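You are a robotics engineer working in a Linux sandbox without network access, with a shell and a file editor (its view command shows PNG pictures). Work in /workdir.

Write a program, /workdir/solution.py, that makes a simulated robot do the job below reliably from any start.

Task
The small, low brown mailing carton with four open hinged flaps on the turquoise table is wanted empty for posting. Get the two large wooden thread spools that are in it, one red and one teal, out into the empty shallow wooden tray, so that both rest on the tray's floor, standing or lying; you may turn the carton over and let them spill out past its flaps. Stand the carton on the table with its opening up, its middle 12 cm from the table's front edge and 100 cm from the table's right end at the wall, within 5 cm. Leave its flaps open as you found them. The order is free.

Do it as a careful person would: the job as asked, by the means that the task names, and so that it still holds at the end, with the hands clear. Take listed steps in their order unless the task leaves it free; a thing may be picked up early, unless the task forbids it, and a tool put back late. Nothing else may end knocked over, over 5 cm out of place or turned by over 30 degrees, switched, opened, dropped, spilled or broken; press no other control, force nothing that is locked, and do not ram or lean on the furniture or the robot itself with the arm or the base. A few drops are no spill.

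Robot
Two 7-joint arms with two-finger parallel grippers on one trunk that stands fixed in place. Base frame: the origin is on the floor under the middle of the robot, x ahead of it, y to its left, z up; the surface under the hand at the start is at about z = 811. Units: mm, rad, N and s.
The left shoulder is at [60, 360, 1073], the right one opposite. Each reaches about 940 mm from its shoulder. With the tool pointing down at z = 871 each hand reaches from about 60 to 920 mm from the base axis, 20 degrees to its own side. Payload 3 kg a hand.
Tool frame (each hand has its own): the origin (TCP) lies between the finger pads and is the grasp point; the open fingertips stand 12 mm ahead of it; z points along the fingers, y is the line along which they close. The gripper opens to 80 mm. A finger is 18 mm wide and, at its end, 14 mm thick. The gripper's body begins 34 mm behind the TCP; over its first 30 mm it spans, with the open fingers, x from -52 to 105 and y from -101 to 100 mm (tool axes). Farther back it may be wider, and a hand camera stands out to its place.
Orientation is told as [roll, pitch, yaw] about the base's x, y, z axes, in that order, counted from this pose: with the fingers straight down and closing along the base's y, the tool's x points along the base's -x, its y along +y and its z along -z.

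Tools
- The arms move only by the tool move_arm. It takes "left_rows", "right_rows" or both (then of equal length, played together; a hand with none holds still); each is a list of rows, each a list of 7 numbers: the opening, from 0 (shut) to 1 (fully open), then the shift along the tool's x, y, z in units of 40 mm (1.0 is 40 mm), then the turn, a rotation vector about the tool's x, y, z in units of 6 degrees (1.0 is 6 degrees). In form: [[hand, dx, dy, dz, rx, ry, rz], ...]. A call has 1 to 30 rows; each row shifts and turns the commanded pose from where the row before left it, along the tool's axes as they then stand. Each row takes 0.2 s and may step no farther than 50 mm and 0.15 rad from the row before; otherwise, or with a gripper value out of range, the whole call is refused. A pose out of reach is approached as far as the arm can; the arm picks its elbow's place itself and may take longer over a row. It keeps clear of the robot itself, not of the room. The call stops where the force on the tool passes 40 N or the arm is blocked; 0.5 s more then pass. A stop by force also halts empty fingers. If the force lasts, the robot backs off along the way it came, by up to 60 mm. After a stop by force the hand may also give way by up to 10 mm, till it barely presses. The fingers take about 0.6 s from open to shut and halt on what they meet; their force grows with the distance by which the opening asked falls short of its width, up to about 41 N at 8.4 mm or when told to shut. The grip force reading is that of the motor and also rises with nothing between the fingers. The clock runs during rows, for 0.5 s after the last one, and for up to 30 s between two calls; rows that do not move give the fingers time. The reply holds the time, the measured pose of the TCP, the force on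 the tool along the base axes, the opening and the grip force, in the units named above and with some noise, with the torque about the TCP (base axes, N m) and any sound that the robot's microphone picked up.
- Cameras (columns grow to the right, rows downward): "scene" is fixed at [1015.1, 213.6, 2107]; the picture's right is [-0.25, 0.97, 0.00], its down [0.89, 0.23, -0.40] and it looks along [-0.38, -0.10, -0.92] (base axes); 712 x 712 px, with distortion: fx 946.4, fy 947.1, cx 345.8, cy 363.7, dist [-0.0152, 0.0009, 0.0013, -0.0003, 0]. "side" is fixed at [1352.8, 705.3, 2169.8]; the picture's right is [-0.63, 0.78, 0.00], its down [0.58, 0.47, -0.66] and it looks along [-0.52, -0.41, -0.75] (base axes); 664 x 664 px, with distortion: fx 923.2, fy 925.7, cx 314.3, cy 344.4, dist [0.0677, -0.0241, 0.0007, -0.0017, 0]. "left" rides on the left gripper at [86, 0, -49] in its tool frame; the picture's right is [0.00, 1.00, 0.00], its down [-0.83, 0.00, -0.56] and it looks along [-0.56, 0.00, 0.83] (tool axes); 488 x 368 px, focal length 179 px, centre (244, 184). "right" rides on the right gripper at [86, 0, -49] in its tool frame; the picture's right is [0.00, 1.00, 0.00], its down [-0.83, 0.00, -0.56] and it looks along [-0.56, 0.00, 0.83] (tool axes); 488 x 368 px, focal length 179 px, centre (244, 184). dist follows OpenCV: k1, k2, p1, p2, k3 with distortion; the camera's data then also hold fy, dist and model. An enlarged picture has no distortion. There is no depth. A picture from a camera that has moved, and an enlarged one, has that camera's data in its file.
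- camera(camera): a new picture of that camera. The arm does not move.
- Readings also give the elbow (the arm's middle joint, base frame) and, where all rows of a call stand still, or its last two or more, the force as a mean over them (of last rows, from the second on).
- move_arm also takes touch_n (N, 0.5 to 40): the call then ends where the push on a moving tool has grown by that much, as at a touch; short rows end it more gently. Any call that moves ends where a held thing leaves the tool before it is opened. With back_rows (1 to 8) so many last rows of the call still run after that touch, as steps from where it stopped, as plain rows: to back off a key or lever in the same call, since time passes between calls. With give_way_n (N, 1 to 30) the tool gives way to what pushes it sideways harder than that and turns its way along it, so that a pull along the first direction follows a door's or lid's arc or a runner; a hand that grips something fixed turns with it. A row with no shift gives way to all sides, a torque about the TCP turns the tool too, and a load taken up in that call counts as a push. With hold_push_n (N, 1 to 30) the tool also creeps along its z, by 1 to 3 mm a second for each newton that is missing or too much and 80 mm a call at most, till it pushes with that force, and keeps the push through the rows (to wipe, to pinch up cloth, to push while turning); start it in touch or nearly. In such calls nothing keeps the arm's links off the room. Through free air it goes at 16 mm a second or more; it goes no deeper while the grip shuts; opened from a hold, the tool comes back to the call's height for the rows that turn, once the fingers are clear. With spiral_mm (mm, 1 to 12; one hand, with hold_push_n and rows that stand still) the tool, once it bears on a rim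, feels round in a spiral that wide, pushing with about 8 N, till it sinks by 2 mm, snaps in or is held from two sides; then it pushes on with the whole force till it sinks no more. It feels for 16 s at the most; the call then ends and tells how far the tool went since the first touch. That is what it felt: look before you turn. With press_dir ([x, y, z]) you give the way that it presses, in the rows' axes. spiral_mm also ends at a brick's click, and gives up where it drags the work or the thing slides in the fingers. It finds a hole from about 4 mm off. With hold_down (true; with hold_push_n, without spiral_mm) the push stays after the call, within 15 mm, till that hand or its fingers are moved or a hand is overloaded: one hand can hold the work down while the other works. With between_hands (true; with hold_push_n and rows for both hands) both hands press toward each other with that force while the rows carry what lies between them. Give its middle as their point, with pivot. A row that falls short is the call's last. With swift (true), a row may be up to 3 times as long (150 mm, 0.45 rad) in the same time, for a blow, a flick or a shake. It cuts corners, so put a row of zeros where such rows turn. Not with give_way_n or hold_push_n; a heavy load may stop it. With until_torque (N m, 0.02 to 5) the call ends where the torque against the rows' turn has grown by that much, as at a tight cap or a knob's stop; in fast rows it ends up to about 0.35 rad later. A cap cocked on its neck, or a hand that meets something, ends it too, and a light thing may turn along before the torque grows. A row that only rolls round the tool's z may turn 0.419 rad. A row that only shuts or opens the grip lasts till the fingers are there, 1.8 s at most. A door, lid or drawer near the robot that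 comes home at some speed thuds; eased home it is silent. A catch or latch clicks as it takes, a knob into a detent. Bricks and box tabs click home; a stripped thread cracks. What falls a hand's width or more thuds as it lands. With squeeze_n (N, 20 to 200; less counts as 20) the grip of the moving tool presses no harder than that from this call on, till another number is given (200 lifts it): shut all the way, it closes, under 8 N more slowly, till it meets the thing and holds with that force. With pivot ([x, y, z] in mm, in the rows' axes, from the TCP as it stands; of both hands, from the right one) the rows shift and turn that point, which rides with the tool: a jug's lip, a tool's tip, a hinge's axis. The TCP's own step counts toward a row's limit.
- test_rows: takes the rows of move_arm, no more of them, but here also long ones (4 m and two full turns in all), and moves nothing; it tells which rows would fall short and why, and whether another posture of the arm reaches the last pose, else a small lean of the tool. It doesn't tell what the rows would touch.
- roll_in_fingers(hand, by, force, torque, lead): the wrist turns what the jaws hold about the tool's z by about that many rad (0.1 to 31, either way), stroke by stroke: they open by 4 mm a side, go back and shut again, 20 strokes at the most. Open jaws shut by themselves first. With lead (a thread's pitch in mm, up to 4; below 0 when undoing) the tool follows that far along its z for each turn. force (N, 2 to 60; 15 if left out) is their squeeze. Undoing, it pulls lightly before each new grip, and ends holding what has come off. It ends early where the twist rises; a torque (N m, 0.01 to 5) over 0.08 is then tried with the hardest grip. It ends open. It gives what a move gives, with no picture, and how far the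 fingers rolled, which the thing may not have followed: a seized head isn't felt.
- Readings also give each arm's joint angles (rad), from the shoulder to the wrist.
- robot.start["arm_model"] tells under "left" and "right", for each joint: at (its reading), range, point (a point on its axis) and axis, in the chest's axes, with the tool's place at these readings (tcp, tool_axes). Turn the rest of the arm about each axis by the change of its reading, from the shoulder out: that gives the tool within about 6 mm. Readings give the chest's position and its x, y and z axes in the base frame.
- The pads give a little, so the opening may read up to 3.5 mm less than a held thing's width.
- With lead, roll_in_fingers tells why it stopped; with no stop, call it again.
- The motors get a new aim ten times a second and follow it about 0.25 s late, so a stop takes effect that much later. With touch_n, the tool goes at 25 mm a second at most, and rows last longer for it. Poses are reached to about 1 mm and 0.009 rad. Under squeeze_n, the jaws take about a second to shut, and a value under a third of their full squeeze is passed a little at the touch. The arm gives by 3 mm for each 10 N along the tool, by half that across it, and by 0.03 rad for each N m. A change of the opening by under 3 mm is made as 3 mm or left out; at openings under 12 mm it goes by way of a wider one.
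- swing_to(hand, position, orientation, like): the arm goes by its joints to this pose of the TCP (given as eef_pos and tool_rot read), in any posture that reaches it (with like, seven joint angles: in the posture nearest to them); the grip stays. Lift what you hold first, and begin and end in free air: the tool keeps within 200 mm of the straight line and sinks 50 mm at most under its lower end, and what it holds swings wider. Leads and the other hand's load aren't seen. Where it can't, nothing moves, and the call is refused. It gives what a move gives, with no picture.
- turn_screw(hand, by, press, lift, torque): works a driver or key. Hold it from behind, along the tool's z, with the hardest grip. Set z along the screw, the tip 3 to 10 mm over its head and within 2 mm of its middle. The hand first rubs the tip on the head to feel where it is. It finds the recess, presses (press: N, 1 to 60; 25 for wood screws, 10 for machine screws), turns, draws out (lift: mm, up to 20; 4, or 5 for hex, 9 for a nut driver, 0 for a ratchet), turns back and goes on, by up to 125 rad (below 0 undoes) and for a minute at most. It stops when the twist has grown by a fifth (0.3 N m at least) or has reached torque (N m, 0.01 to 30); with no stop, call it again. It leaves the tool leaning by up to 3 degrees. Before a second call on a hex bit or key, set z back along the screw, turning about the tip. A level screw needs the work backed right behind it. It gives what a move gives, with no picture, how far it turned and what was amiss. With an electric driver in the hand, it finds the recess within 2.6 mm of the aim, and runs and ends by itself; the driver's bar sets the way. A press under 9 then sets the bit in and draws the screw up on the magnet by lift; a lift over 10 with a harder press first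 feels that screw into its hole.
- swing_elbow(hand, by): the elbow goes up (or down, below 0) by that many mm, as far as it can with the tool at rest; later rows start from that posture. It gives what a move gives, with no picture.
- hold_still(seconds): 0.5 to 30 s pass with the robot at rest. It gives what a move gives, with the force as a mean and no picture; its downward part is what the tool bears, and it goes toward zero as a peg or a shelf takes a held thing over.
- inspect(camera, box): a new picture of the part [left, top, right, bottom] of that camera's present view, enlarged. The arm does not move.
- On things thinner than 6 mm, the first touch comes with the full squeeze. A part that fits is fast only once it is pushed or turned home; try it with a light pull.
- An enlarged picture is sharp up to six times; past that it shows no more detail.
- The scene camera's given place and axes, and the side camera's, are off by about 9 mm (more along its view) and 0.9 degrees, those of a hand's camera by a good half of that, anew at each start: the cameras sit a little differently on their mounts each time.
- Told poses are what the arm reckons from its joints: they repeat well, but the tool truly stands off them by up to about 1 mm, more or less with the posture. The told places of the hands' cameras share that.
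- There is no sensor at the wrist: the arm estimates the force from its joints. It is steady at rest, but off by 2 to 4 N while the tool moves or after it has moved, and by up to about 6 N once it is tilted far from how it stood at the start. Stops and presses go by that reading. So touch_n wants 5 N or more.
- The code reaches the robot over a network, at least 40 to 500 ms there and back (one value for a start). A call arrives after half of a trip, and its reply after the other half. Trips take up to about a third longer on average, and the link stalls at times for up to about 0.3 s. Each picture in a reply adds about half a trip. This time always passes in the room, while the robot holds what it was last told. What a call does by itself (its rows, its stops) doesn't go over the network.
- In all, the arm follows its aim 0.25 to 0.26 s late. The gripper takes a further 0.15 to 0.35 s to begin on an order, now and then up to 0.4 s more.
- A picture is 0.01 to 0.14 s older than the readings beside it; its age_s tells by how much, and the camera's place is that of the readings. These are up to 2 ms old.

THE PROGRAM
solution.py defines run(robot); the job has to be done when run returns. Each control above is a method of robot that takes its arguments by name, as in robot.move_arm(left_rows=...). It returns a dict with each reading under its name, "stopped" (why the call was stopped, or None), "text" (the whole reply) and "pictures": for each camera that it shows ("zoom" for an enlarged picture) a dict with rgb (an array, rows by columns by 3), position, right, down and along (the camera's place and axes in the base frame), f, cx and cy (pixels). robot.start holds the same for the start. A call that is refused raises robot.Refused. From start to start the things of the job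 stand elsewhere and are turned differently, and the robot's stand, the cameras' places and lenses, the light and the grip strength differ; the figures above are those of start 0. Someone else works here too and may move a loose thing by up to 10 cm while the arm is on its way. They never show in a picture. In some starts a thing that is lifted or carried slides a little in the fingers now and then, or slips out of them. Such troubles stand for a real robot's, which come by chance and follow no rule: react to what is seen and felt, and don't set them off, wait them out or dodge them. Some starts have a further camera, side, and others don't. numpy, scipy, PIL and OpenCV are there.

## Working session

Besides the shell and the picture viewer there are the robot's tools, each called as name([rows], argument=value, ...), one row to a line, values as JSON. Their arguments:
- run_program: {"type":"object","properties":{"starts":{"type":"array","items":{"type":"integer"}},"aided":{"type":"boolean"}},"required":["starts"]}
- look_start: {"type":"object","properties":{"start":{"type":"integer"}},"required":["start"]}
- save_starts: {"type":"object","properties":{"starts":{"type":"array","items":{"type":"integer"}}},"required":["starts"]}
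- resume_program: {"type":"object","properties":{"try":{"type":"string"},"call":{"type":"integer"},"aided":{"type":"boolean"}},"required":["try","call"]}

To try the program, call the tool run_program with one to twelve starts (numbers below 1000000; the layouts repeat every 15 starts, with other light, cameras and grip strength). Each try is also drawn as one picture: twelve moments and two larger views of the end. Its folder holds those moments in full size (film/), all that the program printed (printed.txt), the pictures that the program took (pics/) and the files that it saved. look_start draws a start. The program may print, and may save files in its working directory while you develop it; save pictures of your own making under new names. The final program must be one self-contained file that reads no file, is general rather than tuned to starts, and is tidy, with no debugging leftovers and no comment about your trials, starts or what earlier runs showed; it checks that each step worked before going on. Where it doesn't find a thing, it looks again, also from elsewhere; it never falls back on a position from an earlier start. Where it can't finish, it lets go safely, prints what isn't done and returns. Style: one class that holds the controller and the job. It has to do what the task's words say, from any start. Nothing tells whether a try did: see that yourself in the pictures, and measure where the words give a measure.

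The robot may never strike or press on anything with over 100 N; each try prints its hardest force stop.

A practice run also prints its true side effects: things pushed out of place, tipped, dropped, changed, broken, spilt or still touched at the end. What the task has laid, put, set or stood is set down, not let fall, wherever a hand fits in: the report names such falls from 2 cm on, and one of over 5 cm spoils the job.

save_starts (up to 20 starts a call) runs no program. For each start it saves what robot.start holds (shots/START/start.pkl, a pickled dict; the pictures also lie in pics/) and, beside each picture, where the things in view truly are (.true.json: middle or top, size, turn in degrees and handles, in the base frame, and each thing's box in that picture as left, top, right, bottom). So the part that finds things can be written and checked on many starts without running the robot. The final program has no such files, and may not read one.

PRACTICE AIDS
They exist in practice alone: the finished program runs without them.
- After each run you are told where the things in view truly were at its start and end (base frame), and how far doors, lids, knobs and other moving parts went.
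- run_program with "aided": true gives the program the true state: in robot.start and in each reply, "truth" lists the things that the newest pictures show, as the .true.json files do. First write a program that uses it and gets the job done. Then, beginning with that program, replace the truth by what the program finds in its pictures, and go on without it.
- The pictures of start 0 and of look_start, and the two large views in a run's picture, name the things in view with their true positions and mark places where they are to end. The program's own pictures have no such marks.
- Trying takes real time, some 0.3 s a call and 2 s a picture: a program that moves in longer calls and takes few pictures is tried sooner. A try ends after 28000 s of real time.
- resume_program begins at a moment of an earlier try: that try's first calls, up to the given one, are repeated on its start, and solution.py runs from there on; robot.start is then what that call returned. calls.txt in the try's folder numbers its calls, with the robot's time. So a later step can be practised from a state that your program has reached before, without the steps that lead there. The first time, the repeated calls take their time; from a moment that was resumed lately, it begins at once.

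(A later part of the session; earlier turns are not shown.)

run_program(starts=[0,1,4,5], aided=true)

```text
start 0: the program ran to its end; ended at 248 s after 102 calls; force stops 0; side effects: none; picture: runs/016_start0/film.png
truly, at the start (base frame, mm): large wooden thread spool middle [630.0, 87.0, 843.0], turned -91.0 degrees; wool tray top [615.0, -220.0, 816.0], turned -90.0 degrees; large wooden thread spool middle [574.0, 88.0, 843.0], turned -91.0 degrees; mailing carton middle [602.0, 88.0, 859.0], turned -91.0 degrees; turquoise table top top [840.0, -50.0, 811.0], turned -90.0 degrees; mailing carton left flap middle [605.0, 222.0, 943.0], turned to 110.0 degrees (shut 0.0, open 170.0); cream sewing machine pattern dial middle [779.0, 192.0, 991.0], turned to 0.0 degrees (shut 0.0, open 90.0); small plastic thread spool middle [840.0, 275.0, 1072.0], turned -11.0 degrees; mailing carton right flap middle [599.0, -47.0, 943.0], turned to 110.0 degrees (shut 0.0, open 170.0); cream sewing machine start button middle [795.0, 432.0, 1011.0], slid to -0.0 (shut 0.0, open 4.0); mailing carton back flap middle [702.0, 86.0, 948.0], turned to 110.0 degrees (shut 0.0, open 170.0); cream sewing machine stitch length dial middle [779.0, 192.0, 916.0], turned to 90.0 degrees (shut 0.0, open 180.0); mailing carton front flap middle [476.0, 90.0, 919.0], turned to 165.2 degrees (shut 0.0, open 170.0); cream sewing machine handwheel middle [840.0, 130.0, 991.0], turned to 0.0 degrees (shut 0.0, open 360.0); cream sewing machine foot lifter middle [798.0, 465.0, 986.0], turned to 0.0 degrees (shut 0.0, open 55.0); cream sewing machine middle [840.0, 310.0, 935.0], turned -90.0 degrees
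truly, at the end (base frame, mm): large wooden thread spool middle [614.0, -219.0, 844.0], turned -91.0 degrees; wool tray top [615.0, -220.0, 816.0], turned -90.0 degrees; large wooden thread spool middle [588.0, -312.0, 844.0], turned -101.0 degrees; mailing carton middle [607.0, 257.0, 859.0], turned -91.0 degrees; turquoise table top top [840.0, -50.0, 811.0], turned -90.0 degrees; white carton front flap middle [825.0, -296.0, 1042.0], turned to 62.0 degrees (shut 0.0, open 170.0); wool tray middle [615.0, -220.0, 836.0], turned -90.0 degrees; white carton left flap middle [915.0, -207.0, 984.0], turned to -0.0 degrees (shut 0.0, open 170.0); quilt block middle [798.0, -82.0, 813.0], turned -86.0 degrees; mailing carton right flap middle [605.0, 122.0, 943.0], turned to 110.2 degrees (shut 0.0, open 170.0); white carton middle [917.0, -294.0, 899.0], turned -89.0 degrees; notions card middle [870.0, -378.0, 818.0], turned -90.0 degrees; ovenware carton front flap middle [709.0, 676.0, 1079.0], turned to -0.0 degrees (shut 0.0, open 170.0); rolled tape measure middle [775.0, -495.0, 820.0], turned -90.0 degrees; white carton right flap middle [920.0, -480.0, 1028.0], turned to 132.0 degrees (shut 0.0, open 170.0); mailing carton left flap middle [609.0, 391.0, 943.0], turned to 110.1 degrees (shut 0.0, open 170.0)
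truly, parts that move: mailing carton left flap turns from 0 (shut) to 170 (open) degrees: 110 at the start, 110 to 110.1 on the way, 110.1 at the end; cream sewing machine pattern dial turns from 0 (shut) to 90 (open) degrees: 0 at the start, 0 to 0 on the way, 0 at the end; mailing carton right flap turns from 0 (shut) to 170 (open) degrees: 110 at the start, 110 to 110.5 on the way, 110.2 at the end; cream sewing machine start button slides from 0 (shut) to 4 (open) mm: -0 at the start, -0 to -0 on the way, -0 at the end; mailing carton back flap turns from 0 (shut) to 170 (open) degrees: 110 at the start, 110 to 110 on the way, 110 at the end; cream sewing machine stitch length dial turns from 0 (shut) to 180 (open) degrees: 90 at the start, 90 to 90 on the way, 90 at the end; mailing carton front flap turns from 0 (shut) to 170 (open) degrees: 165.2 at the start, 165.2 to 165.3 on the way, 165.3 at the end; cream sewing machine handwheel turns from 0 (shut) to 360 (open) degrees: 0 at the start, 0 to 0 on the way, 0 at the end
Done.

start 1: the program ran to its end; ended at 213 s after 87 calls; force stops 0; side effects: none; picture: runs/016_start1/film.png
truly, at the start (base frame, mm): large wooden thread spool middle [605.0, 31.0, 843.0], turned -2.0 degrees; wool tray top [615.0, -270.0, 816.0], turned -90.0 degrees; large wooden thread spool middle [603.0, -25.0, 843.0], turned -2.0 degrees; mailing carton middle [604.0, 3.0, 859.0], turned -2.0 degrees; turquoise table top top [840.0, -100.0, 811.0], turned -90.0 degrees; mailing carton back flap middle [607.0, 103.0, 948.0], turned to 110.0 degrees (shut 0.0, open 170.0); white carton front flap middle [825.0, -346.0, 1042.0], turned to 62.0 degrees (shut 0.0, open 170.0); mailing carton front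 flap middle [600.0, -123.0, 919.0], turned to 165.2 degrees (shut 0.0, open 170.0); mailing carton left flap middle [470.0, 7.0, 943.0], turned to 110.0 degrees (shut 0.0, open 170.0); cream sewing machine pattern dial middle [779.0, 142.0, 991.0], turned to 0.0 degrees (shut 0.0, open 90.0); mailing carton right flap middle [738.0, -1.0, 943.0], turned to 110.0 degrees (shut 0.0, open 170.0); wool tray middle [615.0, -270.0, 836.0], turned -90.0 degrees; small plastic thread spool middle [840.0, 225.0, 1072.0], turned -11.0 degrees; white carton left flap middle [915.0, -257.0, 984.0], turned to -0.0 degrees (shut 0.0, open 170.0); cream sewing machine stitch length dial middle [779.0, 142.0, 916.0], turned to 90.0 degrees (shut 0.0, open 180.0); cream sewing machine handwheel middle [840.0, 80.0, 991.0], turned to 0.0 degrees (shut 0.0, open 360.0)
truly, at the end (base frame, mm): large wooden thread spool middle [668.0, -335.0, 844.0], turned -108.0 degrees; wool tray top [615.0, -270.0, 816.0], turned -90.0 degrees; large wooden thread spool middle [614.0, -270.0, 844.0], turned -2.0 degrees; mailing carton middle [594.0, 202.0, 859.0], turned -2.0 degrees; turquoise table top top [840.0, -100.0, 811.0], turned -90.0 degrees; white carton front flap middle [825.0, -346.0, 1042.0], turned to 62.0 degrees (shut 0.0, open 170.0); wool tray middle [615.0, -270.0, 836.0], turned -90.0 degrees; white carton left flap middle [915.0, -257.0, 984.0], turned to -0.0 degrees (shut 0.0, open 170.0); quilt block middle [798.0, -132.0, 813.0], turned -86.0 degrees; white carton middle [917.0, -344.0, 899.0], turned -89.0 degrees; notions card middle [867.0, -346.0, 818.0], turned -90.0 degrees; white carton right flap middle [920.0, -530.0, 1028.0], turned to 132.0 degrees (shut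 0.0, open 170.0); notions card middle [870.0, -428.0, 818.0], turned -90.0 degrees; rolled tape measure middle [775.0, -545.0, 820.0], turned -90.0 degrees; mailing carton front flap middle [589.0, 77.0, 919.0], turned to 165.3 degrees (shut 0.0, open 170.0); white carton back flap middle [1042.0, -342.0, 1048.0], turned to 95.0 degrees (shut 0.0, open 170.0)
truly, parts that move: mailing carton back flap turns from 0 (shut) to 170 (open) degrees: 110 at the start, 110 to 110 on the way, 110 at the end; white carton front flap turns from 0 (shut) to 170 (open) degrees: 62 at the start, 62 to 62 on the way, 62 at the end; mailing carton front flap turns from 0 (shut) to 170 (open) degrees: 165.2 at the start, 165.2 to 165.3 on the way, 165.3 at the end; mailing carton left flap turns from 0 (shut) to 170 (open) degrees: 110 at the start, 109 to 110 on the way, 109.2 at the end; cream sewing machine pattern dial turns from 0 (shut) to 90 (open) degrees: 0 at the start, 0 to 0 on the way, 0 at the end; mailing carton right flap turns from 0 (shut) to 170 (open) degrees: 110 at the start, 110 to 110 on the way, 110 at the end; white carton left flap turns from 0 (shut) to 170 (open) degrees: -0 at the start, -0 to -0 on the way, -0 at the end; cream sewing machine stitch length dial turns from 0 (shut) to 180 (open) degrees: 90 at the start, 90 to 90 on the way, 90 at the end
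Done.

start 4: the program ran to its end; ended at 271 s after 121 calls; force stops 0; side effects: none; picture: runs/016_start4/film.png
truly, at the start (base frame, mm): large wooden thread spool middle [688.0, 160.0, 843.0], turned -90.0 degrees; wool tray top [665.0, -170.0, 816.0], turned -90.0 degrees; large wooden thread spool middle [632.0, 160.0, 843.0], turned -90.0 degrees; mailing carton middle [660.0, 160.0, 859.0], turned -90.0 degrees; turquoise table top top [890.0, 0.0, 811.0], turned -90.0 degrees; mailing carton front flap middle [534.0, 160.0, 919.0], turned to 165.2 degrees (shut 0.0, open 170.0); mailing carton left flap middle [660.0, 294.0, 943.0], turned to 110.0 degrees (shut 0.0, open 170.0); mailing carton right flap middle [660.0, 25.0, 943.0], turned to 110.0 degrees (shut 0.0, open 170.0); white carton front flap middle [875.0, -246.0, 1042.0], turned to 62.0 degrees (shut 0.0, open 170.0); mailing carton back flap middle [760.0, 160.0, 948.0], turned to 110.0 degrees (shut 0.0, open 170.0); wool tray middle [665.0, -170.0, 836.0], turned -90.0 degrees; cream sewing machine pattern dial middle [829.0, 242.0, 991.0], turned to 0.0 degrees (shut 0.0, open 90.0); white carton left flap middle [965.0, -157.0, 984.0], turned to -0.0 degrees (shut 0.0, open 170.0); cream sewing machine stitch length dial middle [829.0, 242.0, 916.0], turned to 90.0 degrees (shut 0.0, open 180.0); cream sewing machine power switch middle [801.0, 215.0, 837.0], turned to -0.0 degrees (shut 0.0, open 40.0); quilt block middle [848.0, -32.0, 813.0], turned -86.0 degrees
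truly, at the end (base frame, mm): large wooden thread spool middle [641.0, -256.0, 844.0], turned -89.0 degrees; wool tray top [665.0, -170.0, 816.0], turned -90.0 degrees; large wooden thread spool middle [664.0, -174.0, 844.0], turned -89.0 degrees; mailing carton middle [657.0, 305.0, 859.0], turned -90.0 degrees; turquoise table top top [890.0, 0.0, 811.0], turned -90.0 degrees; white carton front flap middle [875.0, -246.0, 1042.0], turned to 62.0 degrees (shut 0.0, open 170.0); wool tray middle [665.0, -170.0, 836.0], turned -90.0 degrees; white carton left flap middle [965.0, -157.0, 984.0], turned to -0.0 degrees (shut 0.0, open 170.0); mailing carton right flap middle [658.0, 171.0, 943.0], turned to 110.6 degrees (shut 0.0, open 170.0); quilt block middle [848.0, -32.0, 813.0], turned -86.0 degrees; white carton middle [967.0, -244.0, 899.0], turned -89.0 degrees; rolled tape measure middle [825.0, -445.0, 820.0], turned -90.0 degrees; white carton right flap middle [970.0, -430.0, 1028.0], turned to 132.0 degrees (shut 0.0, open 170.0); quilt block middle [850.0, 90.0, 813.0], turned -90.0 degrees; wound bobbin middle [940.0, 0.0, 817.0], turned -90.0 degrees; cream sewing machine handwheel middle [890.0, 180.0, 991.0], turned to 0.0 degrees (shut 0.0, open 360.0)
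truly, parts that move: mailing carton front flap turns from 0 (shut) to 170 (open) degrees: 165.2 at the start, 165.2 to 165.4 on the way, 165.4 at the end; mailing carton left flap turns from 0 (shut) to 170 (open) degrees: 110 at the start, 110 to 110.1 on the way, 110.1 at the end; mailing carton right flap turns from 0 (shut) to 170 (open) degrees: 110 at the start, 110 to 110.8 on the way, 110.6 at the end; white carton front flap turns from 0 (shut) to 170 (open) degrees: 62 at the start, 62 to 62 on the way, 62 at the end; mailing carton back flap turns from 0 (shut) to 170 (open) degrees: 110 at the start, 110 to 110.1 on the way, 110.1 at the end; cream sewing machine pattern dial turns from 0 (shut) to 90 (open) degrees: 0 at the start, 0 to 0 on the way, 0 at the end; white carton left flap turns from 0 (shut) to 170 (open) degrees: -0 at the start, -0 to -0 on the way, -0 at the end; cream sewing machine stitch length dial turns from 0 (shut) to 180 (open) degrees: 90 at the start, 90 to 90 on the way, 90 at the end
Done.

start 5: the program ran to its end; ended at 203 s after 87 calls; force stops 0; side effects: none; picture: runs/016_start5/film.png
truly, at the start (base frame, mm): large wooden thread spool middle [642.0, 109.0, 843.0], turned 179.0 degrees; wool tray top [665.0, -220.0, 816.0], turned -90.0 degrees; large wooden thread spool middle [644.0, 165.0, 843.0], turned 179.0 degrees; mailing carton middle [643.0, 137.0, 859.0], turned 179.0 degrees; turquoise table top top [890.0, -50.0, 811.0], turned -90.0 degrees; mailing carton right flap middle [509.0, 140.0, 943.0], turned to 110.0 degrees (shut 0.0, open 170.0); mailing carton back flap middle [641.0, 37.0, 948.0], turned to 110.0 degrees (shut 0.0, open 170.0); mailing carton front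 flap middle [646.0, 263.0, 919.0], turned to 165.2 degrees (shut 0.0, open 170.0); wool tray middle [665.0, -220.0, 836.0], turned -90.0 degrees; white carton front flap middle [875.0, -296.0, 1042.0], turned to 62.0 degrees (shut 0.0, open 170.0); cream sewing machine start button middle [845.0, 432.0, 1011.0], slid to -0.0 (shut 0.0, open 4.0); cream sewing machine pattern dial middle [829.0, 192.0, 991.0], turned to 0.0 degrees (shut 0.0, open 90.0); small plastic thread spool middle [890.0, 275.0, 1072.0], turned -11.0 degrees; cream sewing machine foot lifter middle [848.0, 465.0, 986.0], turned to 0.0 degrees (shut 0.0, open 55.0); mailing carton left flap middle [777.0, 134.0, 943.0], turned to 110.0 degrees (shut 0.0, open 170.0); ovenware carton front flap middle [759.0, 676.0, 1079.0], turned to -0.0 degrees (shut 0.0, open 170.0)
truly, at the end (base frame, mm): large wooden thread spool middle [663.0, -303.0, 844.0], turned -155.0 degrees; wool tray top [665.0, -220.0, 816.0], turned -90.0 degrees; large wooden thread spool middle [664.0, -218.0, 844.0], turned 174.0 degrees; mailing carton middle [645.0, 256.0, 859.0], turned 179.0 degrees; turquoise table top top [890.0, -50.0, 811.0], turned -90.0 degrees; white carton front flap middle [875.0, -296.0, 1042.0], turned to 62.0 degrees (shut 0.0, open 170.0); wool tray middle [665.0, -220.0, 836.0], turned -90.0 degrees; white carton left flap middle [965.0, -207.0, 984.0], turned to -0.0 degrees (shut 0.0, open 170.0); quilt block middle [848.0, -82.0, 813.0], turned -86.0 degrees; white carton middle [967.0, -294.0, 899.0], turned -89.0 degrees; notions card middle [917.0, -296.0, 818.0], turned -90.0 degrees; white carton right flap middle [970.0, -480.0, 1028.0], turned to 132.0 degrees (shut 0.0, open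 170.0); notions card middle [920.0, -378.0, 818.0], turned -90.0 degrees; rolled tape measure middle [825.0, -495.0, 820.0], turned -90.0 degrees; white carton back flap middle [1092.0, -292.0, 1048.0], turned to 95.0 degrees (shut 0.0, open 170.0); wound bobbin middle [940.0, -50.0, 817.0], turned -90.0 degrees
truly, parts that move: mailing carton right flap turns from 0 (shut) to 170 (open) degrees: 110 at the start, 110 to 111.4 on the way, 111.4 at the end; mailing carton back flap turns from 0 (shut) to 170 (open) degrees: 110 at the start, 110 to 110 on the way, 110 at the end; mailing carton front flap turns from 0 (shut) to 170 (open) degrees: 165.2 at the start, 165.2 to 165.3 on the way, 165.3 at the end; white carton front flap turns from 0 (shut) to 170 (open) degrees: 62 at the start, 62 to 62 on the way, 62 at the end; cream sewing machine start button slides from 0 (shut) to 4 (open) mm: -0 at the start, -0 to -0 on the way, -0 at the end; cream sewing machine pattern dial turns from 0 (shut) to 90 (open) degrees: 0 at the start, 0 to 0 on the way, 0 at the end; cream sewing machine foot lifter turns from 0 (shut) to 55 (open) degrees: 0 at the start, 0 to 0 on the way, 0 at the end; mailing carton left flap turns from 0 (shut) to 170 (open) degrees: 110 at the start, 110 to 110 on the way, 110 at the end
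Done.
```

```bash
cd /workdir && python3 dev/rep.py 016; grep -E 'plan|spool|LOOK' runs/016_start4/log.txt | cut -c1-170
```

```text
016_start0 grasp(7.3) MOVED grasp(7.1) set(25.6) grasp(7.0) set(13.1) flap(20.0) | sup 0.88 0.63 sperr 0.8 164 110 110 109/164 110 111 112 | END [] miss 1.6 t 247.3 pics 33
016_start1 grasp(7.2) set(22.4) grasp(7.3) set(12.3) flap(20.0) | sup 0.79 0.69 sperr 1.4 165 110 110 109/165 110 111 108 | END [] miss 13.6 t 212.2 pics 27
016_start4 grasp(7.1) MOVED grasp(6.9) set(5.2) flap(20.0) grasp(4.0) set(13.8) flap(20.0) | sup 0.87 0.66 sperr 0.9 164 110 111 110/164 110 112 108 | END [] miss 0.8 t 270.6 pics 39
016_start5 grasp(7.3) set(11.4) grasp(6.8) set(17.1) flap(20.0) | sup 0.86 0.63 sperr 1.0 164 111 110 110/165 111 110 111 | END [] miss 12.7 t 202.9 pics 27
LOOK 2 5 tray [ 664.7 -169.9   -0.1] carton [659.5 159.3 180.  163.8 110.  110.6 109.6] err [-0.5 -0.7]
  spool T [27.7 -0.9 32. ] [0.0, 0.0, 1.0] c 2.3 s 1.15 err [-0.1  0.3  0. ] tilt 0
  spool R [-28.8  -0.7  32. ] [0.0, 0.0, 1.0] c 5.8 s 1.20 err [0.3 0.1 0. ] tilt 0
  plan grasp 2.5 [7.1 6.9 6.8 7. ] -> 0 [629.4 163.7 862.6] [215.2  15.9  -0.8] 71 cost 6.8 
  plan grasp 2.5 [7.1 7.  7.1 6.8] -> 0 [686.7 163.1 860.9] [213.8  -8.9  23.1] 76 cost 6.2 
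LOOK 8 5 tray [ 664.8 -169.7   -0.1] carton [659.5 159.6 180.1 163.8 110.1 110.4 109.7] err [-0.5 -0.4]
  spool T [27.5 -0.5 32. ] [0.0, 0.0, 1.0] c 3.0 s 1.20 err [0.  0.1 0. ] tilt 0
  spool R [-44.2  61.7  32. ] [0.0, 0.0, 1.0] c 6.7 s 1.13 err [ 0.8 -0.   0. ] tilt 0
  plan grasp 2.5 [6.9 6.9 6.9 6.8] -> 0 [629.2 164.9 865.5] [210.4  12.5  -1.3] 73 cost 7.7 
  plan grasp 2.5 [-1.8 -2.7 -2.2 -2. ] NO
  plan set 5 [5.2 5.  5.  4.9] -> 0 [ 664.7 -173.5  864.3] [210.4  12.5  -1.3] 80 cost 743.2 
LOOK 15 5 tray [ 664.7 -169.7   -0.1] carton [659.3 159.7 180.1 163.9 110.2 110.5 109.4] err [-0.7 -0.3]
  spool R [-43.9  61.7  32. ] [0.0, 0.0, 1.0] c 6.9 s 1.17 err [0.3 0.1 0. ] tilt 0
  spool T tray [0.0, 0.0, 1.0] c 11.4 s 1.00 err [-0.6  0.6  0. ] tilt 0
  plan grasp 2.5 [2.5 1.9 2.3 1.8] NO
  plan flap 5 [20.  20.  20.  11.9] -> 0 [659.5  15.2 970.6] [  0.1 -20.2   0. ] 44 cost 0.0 
LOOK 21 5 tray [ 664.9 -169.7   -0.1] carton [617.1 126.  180.4 163.2 110.4 110.4 110.1] err [ 0.1 -1. ]
  spool R [-43.5  61.2  32. ] [0.0, 0.0, 1.0] c 9.6 s 1.14 err [-0.   0.1  0. ] tilt 0
  spool T tray [0.0, 0.0, 1.0] c 3.2 s 1.08 err [-0.5  0.5  0. ] tilt 0
  plan grasp 2.5 [4.  4.  4.  3.7] -> 0 [659.3  66.9 862.6] [34.  29.9 -4. ] 66 cost 75.0 
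  plan set 5 [13.8 13.3 13.1 13.2] -> 0 [ 637.2 -246.5  859.9] [18.9 29.8 -4.3] 80 cost 2.5 
LOOK 28 5 tray [ 664.8 -169.6   -0.1] carton [617.2 126.2 180.4 163.1 110.7 110.4 109.8] err [ 0.2 -0.8]
  spool R tray [0.0, 0.0, 1.0] c 17.6 s 1.06 err [-0.8 -0.5  0. ] tilt 0
  spool T tray [0.0, 0.0, 1.0] c 3.0 s 1.06 err [-0.4  0.6  0. ] tilt 0
  plan flap 5 [20.  20.  20.  11.9] -> 0 [618.1 -18.8 970.4] [  0.4 -20.7   0. ] 44 cost 0.0 
LOOK 34 5 tray [ 665.  -169.9   -0.1] carton [657.2 305.1 180.3 164.3 110.  111.9 108.5] err [0.2 0.1]
  spool T tray [0.0, 0.0, 1.0] c 14.1 s 1.05 err [-0.8  0.2  0. ] tilt 0
  spool R tray [0.0, 0.0, 1.0] c 17.1 s 0.90 err [-0.9 -0.6  0. ] tilt 0
```

run_program(starts=[2,3,6,8,9,10,11,12,13,14], aided=true)

```text
start 2: the program ran to its end; ended at 375 s after 155 calls; force stops 0; side effects: none; picture: runs/017_start2/film.png
truly, at the start (base frame, mm): large wooden thread spool middle [668.0, 136.0, 843.0], turned -90.0 degrees; wool tray top [665.0, -220.0, 816.0], turned -90.0 degrees; large wooden thread spool middle [612.0, 136.0, 843.0], turned -90.0 degrees; mailing carton middle [640.0, 136.0, 859.0], turned -90.0 degrees; turquoise table top top [890.0, -50.0, 811.0], turned -90.0 degrees; mailing carton left flap middle [640.0, 270.0, 943.0], turned to 110.0 degrees (shut 0.0, open 170.0); mailing carton right flap middle [640.0, 1.0, 943.0], turned to 110.0 degrees (shut 0.0, open 170.0); wool tray middle [665.0, -220.0, 836.0], turned -90.0 degrees; white carton front flap middle [875.0, -296.0, 1042.0], turned to 62.0 degrees (shut 0.0, open 170.0); mailing carton front flap middle [514.0, 136.0, 919.0], turned to 165.2 degrees (shut 0.0, open 170.0); cream sewing machine start button middle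 [845.0, 432.0, 1011.0], slid to -0.0 (shut 0.0, open 4.0); mailing carton back flap middle [740.0, 136.0, 948.0], turned to 110.0 degrees (shut 0.0, open 170.0); cream sewing machine pattern dial middle [829.0, 192.0, 991.0], turned to 0.0 degrees (shut 0.0, open 90.0); small plastic thread spool middle [890.0, 275.0, 1072.0], turned -11.0 degrees; cream sewing machine foot lifter middle [848.0, 465.0, 986.0], turned to 0.0 degrees (shut 0.0, open 55.0); white carton left flap middle [965.0, -207.0, 984.0], turned to -0.0 degrees (shut 0.0, open 170.0)
truly, at the end (base frame, mm): large wooden thread spool middle [674.0, -131.0, 834.0], turned 147.0 degrees; large wooden thread spool middle [665.0, -219.0, 844.0], turned -90.0 degrees; mailing carton middle [659.0, 257.0, 859.0], turned -90.0 degrees; turquoise table top top [890.0, -50.0, 811.0], turned -90.0 degrees; white carton front flap middle [875.0, -296.0, 1042.0], turned to 62.0 degrees (shut 0.0, open 170.0); wool tray middle [665.0, -220.0, 836.0], turned -90.0 degrees; white carton left flap middle [965.0, -207.0, 984.0], turned to -0.0 degrees (shut 0.0, open 170.0); quilt block middle [848.0, -82.0, 813.0], turned -86.0 degrees; mailing carton right flap middle [659.0, 124.0, 943.0], turned to 109.1 degrees (shut 0.0, open 170.0); white carton middle [967.0, -294.0, 899.0], turned -89.0 degrees; rolled tape measure middle [825.0, -495.0, 820.0], turned -90.0 degrees; white carton right flap middle [970.0, -480.0, 1028.0], turned to 132.0 degrees (shut 0.0, open 170.0); quilt block middle [850.0, 40.0, 813.0], turned -90.0 degrees; wound bobbin middle [940.0, -50.0, 817.0], turned -90.0 degrees; cream sewing machine handwheel middle [890.0, 130.0, 991.0], turned to 0.0 degrees (shut 0.0, open 360.0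)
truly, parts that move: mailing carton left flap turns from 0 (shut) to 170 (open) degrees: 110 at the start, 110 to 110 on the way, 110 at the end; mailing carton right flap turns from 0 (shut) to 170 (open) degrees: 110 at the start, 109 to 110 on the way, 109.1 at the end; white carton front flap turns from 0 (shut) to 170 (open) degrees: 62 at the start, 62 to 62 on the way, 62 at the end; mailing carton front flap turns from 0 (shut) to 170 (open) degrees: 165.2 at the start, 165.2 to 165.3 on the way, 165.3 at the end; cream sewing machine start button slides from 0 (shut) to 4 (open) mm: -0 at the start, -0 to -0 on the way, -0 at the end; mailing carton back flap turns from 0 (shut) to 170 (open) degrees: 110 at the start, 110 to 110 on the way, 110 at the end; cream sewing machine pattern dial turns from 0 (shut) to 90 (open) degrees: 0 at the start, 0 to 0 on the way, 0 at the end; cream sewing machine foot lifter turns from 0 (shut) to 55 (open) degrees: 0 at the start, 0 to 0 on the way, 0 at the end
Done.

start 3: the program ran to its end; ended at 177 s after 85 calls; force stops 0; side effects: none; picture: runs/017_start3/film.png
truly, at the start (base frame, mm): large wooden thread spool middle [578.0, 123.0, 843.0], turned -92.0 degrees; wool tray top [565.0, -220.0, 816.0], turned -90.0 degrees; large wooden thread spool middle [522.0, 125.0, 843.0], turned -92.0 degrees; mailing carton middle [550.0, 124.0, 859.0], turned -92.0 degrees; turquoise table top top [790.0, -50.0, 811.0], turned -90.0 degrees; mailing carton left flap middle [555.0, 258.0, 943.0], turned to 110.0 degrees (shut 0.0, open 170.0); white carton front flap middle [775.0, -296.0, 1042.0], turned to 62.0 degrees (shut 0.0, open 170.0); mailing carton right flap middle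 [545.0, -10.0, 943.0], turned to 110.0 degrees (shut 0.0, open 170.0); cream sewing machine start button middle [745.0, 432.0, 1011.0], slid to -0.0 (shut 0.0, open 4.0); small plastic thread spool middle [790.0, 275.0, 1072.0], turned -11.0 degrees; cream sewing machine pattern dial middle [729.0, 192.0, 991.0], turned to 0.0 degrees (shut 0.0, open 90.0); wool tray middle [565.0, -220.0, 836.0], turned -90.0 degrees; cream sewing machine foot lifter middle [748.0, 465.0, 986.0], turned to 0.0 degrees (shut 0.0, open 55.0); mailing carton front flap middle [424.0, 129.0, 919.0], turned to 165.2 degrees (shut 0.0, open 170.0); white carton left flap middle [865.0, -207.0, 984.0], turned to -0.0 degrees (shut 0.0, open 170.0); mailing carton back flap middle [650.0, 120.0, 948.0], turned to 110.0 degrees (shut 0.0, open 170.0)
truly, at the end (base frame, mm): large wooden thread spool middle [549.0, -302.0, 844.0], turned -130.0 degrees; wool tray top [565.0, -220.0, 816.0], turned -90.0 degrees; large wooden thread spool middle [565.0, -219.0, 844.0], turned -96.0 degrees; mailing carton middle [556.0, 259.0, 859.0], turned -91.0 degrees; turquoise table top top [790.0, -50.0, 811.0], turned -90.0 degrees; white carton front flap middle [775.0, -296.0, 1042.0], turned to 62.0 degrees (shut 0.0, open 170.0); wool tray middle [565.0, -220.0, 836.0], turned -90.0 degrees; white carton left flap middle [865.0, -207.0, 984.0], turned to -0.0 degrees (shut 0.0, open 170.0); quilt block middle [748.0, -82.0, 813.0], turned -86.0 degrees; mailing carton right flap middle [552.0, 125.0, 943.0], turned to 110.0 degrees (shut 0.0, open 170.0); ovenware carton front flap middle [659.0, 676.0, 1079.0], turned to -0.0 degrees (shut 0.0, open 170.0); notions card middle [817.0, -296.0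, 818.0], turned -90.0 degrees; mailing carton left flap middle [559.0, 394.0, 943.0], turned to 110.0 degrees (shut 0.0, open 170.0); white carton middle [867.0, -294.0, 899.0], turned -89.0 degrees; quilting magazine middle [708.0, 653.0, 1083.0], turned -20.0 degrees; rolled tape measure middle [725.0, -495.0, 820.0], turned -90.0 degrees
truly, parts that move: mailing carton left flap turns from 0 (shut) to 170 (open) degrees: 110 at the start, 110 to 110 on the way, 110 at the end; white carton front flap turns from 0 (shut) to 170 (open) degrees: 62 at the start, 62 to 62 on the way, 62 at the end; mailing carton right flap turns from 0 (shut) to 170 (open) degrees: 110 at the start, 110 to 110 on the way, 110 at the end; cream sewing machine start button slides from 0 (shut) to 4 (open) mm: -0 at the start, -0 to -0 on the way, -0 at the end; cream sewing machine pattern dial turns from 0 (shut) to 90 (open) degrees: 0 at the start, 0 to 0 on the way, 0 at the end; cream sewing machine foot lifter turns from 0 (shut) to 55 (open) degrees: 0 at the start, 0 to 0 on the way, 0 at the end; mailing carton front flap turns from 0 (shut) to 170 (open) degrees: 165.2 at the start, 165.2 to 165.3 on the way, 165.3 at the end; white carton left flap turns from 0 (shut) to 170 (open) degrees: -0 at the start, -0 to -0 on the way, -0 at the end
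Done.

start 6: the program ran to its end; ended at 187 s after 83 calls; force stops 0; side effects: none; picture: runs/017_start6/film.png
truly, at the start (base frame, mm): large wooden thread spool middle [638.0, 110.0, 843.0], turned -90.0 degrees; wool tray top [615.0, -220.0, 816.0], turned -90.0 degrees; large wooden thread spool middle [582.0, 110.0, 843.0], turned -90.0 degrees; mailing carton middle [610.0, 110.0, 859.0], turned -90.0 degrees; turquoise table top top [840.0, -50.0, 811.0], turned -90.0 degrees; white carton front flap middle [825.0, -296.0, 1042.0], turned to 62.0 degrees (shut 0.0, open 170.0); mailing carton left flap middle [610.0, 244.0, 943.0], turned to 110.0 degrees (shut 0.0, open 170.0); mailing carton front flap middle [484.0, 110.0, 919.0], turned to 165.2 degrees (shut 0.0, open 170.0); mailing carton right flap middle [610.0, -25.0, 943.0], turned to 110.0 degrees (shut 0.0, open 170.0); wool tray middle [615.0, -220.0, 836.0], turned -90.0 degrees; mailing carton back flap middle [710.0, 110.0, 948.0], turned to 110.0 degrees (shut 0.0, open 170.0); white carton left flap middle [915.0, -207.0, 984.0], turned to -0.0 degrees (shut 0.0, open 170.0); cream sewing machine pattern dial middle [779.0, 192.0, 991.0], turned to 0.0 degrees (shut 0.0, open 90.0); small plastic thread spool middle [840.0, 275.0, 1072.0], turned -11.0 degrees; cream sewing machine stitch length dial middle [779.0, 192.0, 916.0], turned to 90.0 degrees (shut 0.0, open 180.0); cream sewing machine start button middle [795.0, 432.0, 1011.0], slid to -0.0 (shut 0.0, open 4.0)
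truly, at the end (base frame, mm): large wooden thread spool middle [590.0, -288.0, 844.0], turned -151.0 degrees; wool tray top [615.0, -220.0, 816.0], turned -90.0 degrees; large wooden thread spool middle [613.0, -220.0, 844.0], turned -91.0 degrees; mailing carton middle [608.0, 254.0, 859.0], turned -90.0 degrees; turquoise table top top [840.0, -50.0, 811.0], turned -90.0 degrees; white carton front flap middle [825.0, -296.0, 1042.0], turned to 62.0 degrees (shut 0.0, open 170.0); wool tray middle [615.0, -220.0, 836.0], turned -90.0 degrees; white carton left flap middle [915.0, -207.0, 984.0], turned to -0.0 degrees (shut 0.0, open 170.0); mailing carton right flap middle [608.0, 119.0, 943.0], turned to 110.3 degrees (shut 0.0, open 170.0); quilt block middle [798.0, -82.0, 813.0], turned -86.0 degrees; white carton middle [917.0, -294.0, 899.0], turned -89.0 degrees; ovenware carton front flap middle [709.0, 676.0, 1079.0], turned to -0.0 degrees (shut 0.0, open 170.0); rolled tape measure middle [775.0, -495.0, 820.0], turned -90.0 degrees; white carton right flap middle [920.0, -480.0, 1028.0], turned to 132.0 degrees (shut 0.0, open 170.0); mailing carton left flap middle [609.0, 388.0, 943.0], turned to 110.0 degrees (shut 0.0, open 170.0); quilt block middle [800.0, 40.0, 813.0], turned -90.0 degrees
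truly, parts that move: white carton front flap turns from 0 (shut) to 170 (open) degrees: 62 at the start, 62 to 62 on the way, 62 at the end; mailing carton left flap turns from 0 (shut) to 170 (open) degrees: 110 at the start, 110 to 110 on the way, 110 at the end; mailing carton front flap turns from 0 (shut) to 170 (open) degrees: 165.2 at the start, 165.2 to 165.3 on the way, 165.3 at the end; mailing carton right flap turns from 0 (shut) to 170 (open) degrees: 110 at the start, 110 to 110.7 on the way, 110.3 at the end; mailing carton back flap turns from 0 (shut) to 170 (open) degrees: 110 at the start, 110 to 110 on the way, 110 at the end; white carton left flap turns from 0 (shut) to 170 (open) degrees: -0 at the start, -0 to -0 on the way, -0 at the end; cream sewing machine pattern dial turns from 0 (shut) to 90 (open) degrees: 0 at the start, 0 to 0 on the way, 0 at the end; cream sewing machine stitch length dial turns from 0 (shut) to 180 (open) degrees: 90 at the start, 90 to 90 on the way, 90 at the end
Done.

start 8: the program ran to its end; ended at 218 s after 101 calls; force stops 0; side effects: none; picture: runs/017_start8/film.png
truly, at the start (base frame, mm): large wooden thread spool middle [688.0, 60.0, 843.0], turned -90.0 degrees; wool tray top [665.0, -270.0, 816.0], turned -90.0 degrees; large wooden thread spool middle [632.0, 60.0, 843.0], turned -90.0 degrees; mailing carton middle [660.0, 60.0, 859.0], turned -90.0 degrees; turquoise table top top [890.0, -100.0, 811.0], turned -90.0 degrees; mailing carton left flap middle [660.0, 194.0, 943.0], turned to 110.0 degrees (shut 0.0, open 170.0); mailing carton right flap middle [660.0, -75.0, 943.0], turned to 110.0 degrees (shut 0.0, open 170.0); white carton front flap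 middle [875.0, -346.0, 1042.0], turned to 62.0 degrees (shut 0.0, open 170.0); mailing carton front flap middle [534.0, 60.0, 919.0], turned to 165.2 degrees (shut 0.0, open 170.0); wool tray middle [665.0, -270.0, 836.0], turned -90.0 degrees; cream sewing machine pattern dial middle [829.0, 142.0, 991.0], turned to 0.0 degrees (shut 0.0, open 90.0); mailing carton back flap middle [760.0, 60.0, 948.0], turned to 110.0 degrees (shut 0.0, open 170.0); white carton left flap middle [965.0, -257.0, 984.0], turned to -0.0 degrees (shut 0.0, open 170.0); small plastic thread spool middle [890.0, 225.0, 1072.0], turned -11.0 degrees; cream sewing machine start button middle [845.0, 382.0, 1011.0], slid to -0.0 (shut 0.0, open 4.0); cream sewing machine stitch length dial middle [829.0, 142.0, 916.0], turned to 90.0 degrees (shut 0.0, open 180.0)
truly, at the end (base frame, mm): large wooden thread spool middle [637.0, -352.0, 844.0], turned -152.0 degrees; wool tray top [665.0, -270.0, 816.0], turned -90.0 degrees; large wooden thread spool middle [664.0, -270.0, 844.0], turned -90.0 degrees; mailing carton middle [659.0, 203.0, 859.0], turned -90.0 degrees; turquoise table top top [890.0, -100.0, 811.0], turned -90.0 degrees; white carton front flap middle [875.0, -346.0, 1042.0], turned to 62.0 degrees (shut 0.0, open 170.0); wool tray middle [665.0, -270.0, 836.0], turned -90.0 degrees; white carton left flap middle [965.0, -257.0, 984.0], turned to -0.0 degrees (shut 0.0, open 170.0); mailing carton right flap middle [659.0, 69.0, 943.0], turned to 110.1 degrees (shut 0.0, open 170.0); quilt block middle [848.0, -132.0, 813.0], turned -86.0 degrees; white carton middle [967.0, -344.0, 899.0], turned -89.0 degrees; rolled tape measure middle [825.0, -545.0, 820.0], turned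 -90.0 degrees; white carton right flap middle [970.0, -530.0, 1028.0], turned to 132.0 degrees (shut 0.0, open 170.0); quilt block middle [850.0, -10.0, 813.0], turned -90.0 degrees; wound bobbin middle [940.0, -100.0, 817.0], turned -90.0 degrees; cream sewing machine handwheel middle [890.0, 80.0, 991.0], turned to 0.0 degrees (shut 0.0, open 360.0)
truly, parts that move: mailing carton left flap turns from 0 (shut) to 170 (open) degrees: 110 at the start, 110 to 110 on the way, 110 at the end; mailing carton right flap turns from 0 (shut) to 170 (open) degrees: 110 at the start, 110 to 110.6 on the way, 110.1 at the end; white carton front flap turns from 0 (shut) to 170 (open) degrees: 62 at the start, 62 to 62 on the way, 62 at the end; mailing carton front flap turns from 0 (shut) to 170 (open) degrees: 165.2 at the start, 165.2 to 165.3 on the way, 165.3 at the end; cream sewing machine pattern dial turns from 0 (shut) to 90 (open) degrees: 0 at the start, 0 to 0 on the way, 0 at the end; mailing carton back flap turns from 0 (shut) to 170 (open) degrees: 110 at the start, 110 to 110 on the way, 110 at the end; white carton left flap turns from 0 (shut) to 170 (open) degrees: -0 at the start, -0 to -0 on the way, -0 at the end; cream sewing machine start button slides from 0 (shut) to 4 (open) mm: -0 at the start, -0 to -0 on the way, -0 at the end
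Done.

start 9: the program ran to its end; ended at 227 s after 101 calls; force stops 0; side effects: none; picture: runs/017_start9/film.png
truly, at the start (base frame, mm): large wooden thread spool middle [638.0, 110.0, 843.0], turned -90.0 degrees; wool tray top [615.0, -220.0, 816.0], turned -90.0 degrees; large wooden thread spool middle [582.0, 110.0, 843.0], turned -90.0 degrees; mailing carton middle [610.0, 110.0, 859.0], turned -90.0 degrees; turquoise table top top [840.0, -50.0, 811.0], turned -90.0 degrees; white carton front flap middle [825.0, -296.0, 1042.0], turned to 62.0 degrees (shut 0.0, open 170.0); mailing carton left flap middle [610.0, 244.0, 943.0], turned to 110.0 degrees (shut 0.0, open 170.0); mailing carton right flap middle [610.0, -25.0, 943.0], turned to 110.0 degrees (shut 0.0, open 170.0); cream sewing machine start button middle [795.0, 432.0, 1011.0], slid to -0.0 (shut 0.0, open 4.0); wool tray middle [615.0, -220.0, 836.0], turned -90.0 degrees; white carton left flap middle [915.0, -207.0, 984.0], turned to -0.0 degrees (shut 0.0, open 170.0); small plastic thread spool middle [840.0, 275.0, 1072.0], turned -11.0 degrees; cream sewing machine foot lifter middle [798.0, 465.0, 986.0], turned to 0.0 degrees (shut 0.0, open 55.0); mailing carton front flap middle [484.0, 110.0, 919.0], turned to 165.2 degrees (shut 0.0, open 170.0); cream sewing machine pattern dial middle [779.0, 192.0, 991.0], turned to 0.0 degrees (shut 0.0, open 90.0); mailing carton back flap middle [710.0, 110.0, 948.0], turned to 110.0 degrees (shut 0.0, open 170.0)
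truly, at the end (base frame, mm): large wooden thread spool middle [648.0, -306.0, 844.0], turned -61.0 degrees; wool tray top [615.0, -220.0, 816.0], turned -90.0 degrees; large wooden thread spool middle [611.0, -220.0, 844.0], turned -91.0 degrees; mailing carton middle [605.0, 256.0, 859.0], turned -90.0 degrees; turquoise table top top [840.0, -50.0, 811.0], turned -90.0 degrees; white carton front flap middle [825.0, -296.0, 1042.0], turned to 62.0 degrees (shut 0.0, open 170.0); wool tray middle [615.0, -220.0, 836.0], turned -90.0 degrees; white carton left flap middle [915.0, -207.0, 984.0], turned to -0.0 degrees (shut 0.0, open 170.0); mailing carton right flap middle [606.0, 121.0, 943.0], turned to 110.9 degrees (shut 0.0, open 170.0); quilt block middle [798.0, -82.0, 813.0], turned -86.0 degrees; white carton middle [917.0, -294.0, 899.0], turned -89.0 degrees; ovenware carton front flap middle [709.0, 676.0, 1079.0], turned to -0.0 degrees (shut 0.0, open 170.0); mailing carton left flap middle [604.0, 391.0, 943.0], turned to 110.0 degrees (shut 0.0, open 170.0); rolled tape measure middle [775.0, -495.0, 820.0], turned -90.0 degrees; white carton right flap middle [920.0, -480.0, 1028.0], turned to 132.0 degrees (shut 0.0, open 170.0); quilt block middle [800.0, 40.0, 813.0], turned -90.0 degrees
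truly, parts that move: white carton front flap turns from 0 (shut) to 170 (open) degrees: 62 at the start, 62 to 62 on the way, 62 at the end; mailing carton left flap turns from 0 (shut) to 170 (open) degrees: 110 at the start, 110 to 110 on the way, 110 at the end; mailing carton right flap turns from 0 (shut) to 170 (open) degrees: 110 at the start, 110 to 110.9 on the way, 110.9 at the end; cream sewing machine start button slides from 0 (shut) to 4 (open) mm: -0 at the start, -0 to -0 on the way, -0 at the end; white carton left flap turns from 0 (shut) to 170 (open) degrees: -0 at the start, -0 to -0 on the way, -0 at the end; cream sewing machine foot lifter turns from 0 (shut) to 55 (open) degrees: 0 at the start, 0 to 0 on the way, 0 at the end; mailing carton front flap turns from 0 (shut) to 170 (open) degrees: 165.2 at the start, 165.2 to 165.3 on the way, 165.3 at the end; cream sewing machine pattern dial turns from 0 (shut) to 90 (open) degrees: 0 at the start, 0 to 0 on the way, 0 at the end
Done.

start 10: the program ran to its end; ended at 176 s after 79 calls; force stops 0; side effects: none; picture: runs/017_start10/film.png
truly, at the start (base frame, mm): large wooden thread spool middle [688.0, 110.0, 843.0], turned -90.0 degrees; wool tray top [665.0, -220.0, 816.0], turned -90.0 degrees; large wooden thread spool middle [632.0, 110.0, 843.0], turned -90.0 degrees; mailing carton middle [660.0, 110.0, 859.0], turned -90.0 degrees; turquoise table top top [890.0, -50.0, 811.0], turned -90.0 degrees; mailing carton left flap middle [660.0, 244.0, 943.0], turned to 110.0 degrees (shut 0.0, open 170.0); mailing carton right flap middle [660.0, -25.0, 943.0], turned to 110.0 degrees (shut 0.0, open 170.0); mailing carton front flap middle [534.0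, 110.0, 919.0], turned to 165.2 degrees (shut 0.0, open 170.0); cream sewing machine pattern dial middle [829.0, 192.0, 991.0], turned to 0.0 degrees (shut 0.0, open 90.0); mailing carton back flap middle [760.0, 110.0, 948.0], turned to 110.0 degrees (shut 0.0, open 170.0); small plastic thread spool middle [890.0, 275.0, 1072.0], turned -11.0 degrees; white carton front flap middle [875.0, -296.0, 1042.0], turned to 62.0 degrees (shut 0.0, open 170.0); wool tray middle [665.0, -220.0, 836.0], turned -90.0 degrees; cream sewing machine start button middle [845.0, 432.0, 1011.0], slid to -0.0 (shut 0.0, open 4.0); cream sewing machine foot lifter middle [848.0, 465.0, 986.0], turned to 0.0 degrees (shut 0.0, open 55.0); cream sewing machine handwheel middle [890.0, 130.0, 991.0], turned to 0.0 degrees (shut 0.0, open 360.0)
truly, at the end (base frame, mm): large wooden thread spool middle [602.0, -231.0, 834.0], turned 173.0 degrees; wool tray top [665.0, -220.0, 816.0], turned -90.0 degrees; large wooden thread spool middle [664.0, -217.0, 844.0], turned -94.0 degrees; mailing carton middle [658.0, 256.0, 859.0], turned -90.0 degrees; turquoise table top top [890.0, -50.0, 811.0], turned -90.0 degrees; white carton front flap middle [875.0, -296.0, 1042.0], turned to 62.0 degrees (shut 0.0, open 170.0); wool tray middle [665.0, -220.0, 836.0], turned -90.0 degrees; white carton left flap middle [965.0, -207.0, 984.0], turned to -0.0 degrees (shut 0.0, open 170.0); quilt block middle [848.0, -82.0, 813.0], turned -86.0 degrees; mailing carton right flap middle [659.0, 121.0, 943.0], turned to 110.7 degrees (shut 0.0, open 170.0); notions card middle [917.0, -296.0, 818.0], turned -90.0 degrees; white carton middle [967.0, -294.0, 899.0], turned -89.0 degrees; notions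 card middle [920.0, -378.0, 818.0], turned -90.0 degrees; rolled tape measure middle [825.0, -495.0, 820.0], turned -90.0 degrees; white carton right flap middle [970.0, -480.0, 1028.0], turned to 132.0 degrees (shut 0.0, open 170.0); quilt block middle [850.0, 40.0, 813.0], turned -90.0 degrees
truly, parts that move: mailing carton left flap turns from 0 (shut) to 170 (open) degrees: 110 at the start, 110 to 110 on the way, 110 at the end; mailing carton right flap turns from 0 (shut) to 170 (open) degrees: 110 at the start, 110 to 111 on the way, 110.7 at the end; mailing carton front flap turns from 0 (shut) to 170 (open) degrees: 165.2 at the start, 165.2 to 165.3 on the way, 165.3 at the end; cream sewing machine pattern dial turns from 0 (shut) to 90 (open) degrees: 0 at the start, 0 to 0 on the way, 0 at the end; mailing carton back flap turns from 0 (shut) to 170 (open) degrees: 110 at the start, 110 to 110 on the way, 110 at the end; white carton front flap turns from 0 (shut) to 170 (open) degrees: 62 at the start, 62 to 62 on the way, 62 at the end; cream sewing machine start button slides from 0 (shut) to 4 (open) mm: -0 at the start, -0 to -0 on the way, -0 at the end; cream sewing machine foot lifter turns from 0 (shut) to 55 (open) degrees: 0 at the start, 0 to 0 on the way, 0 at the end
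Not done: a flap does not stand as it was found.

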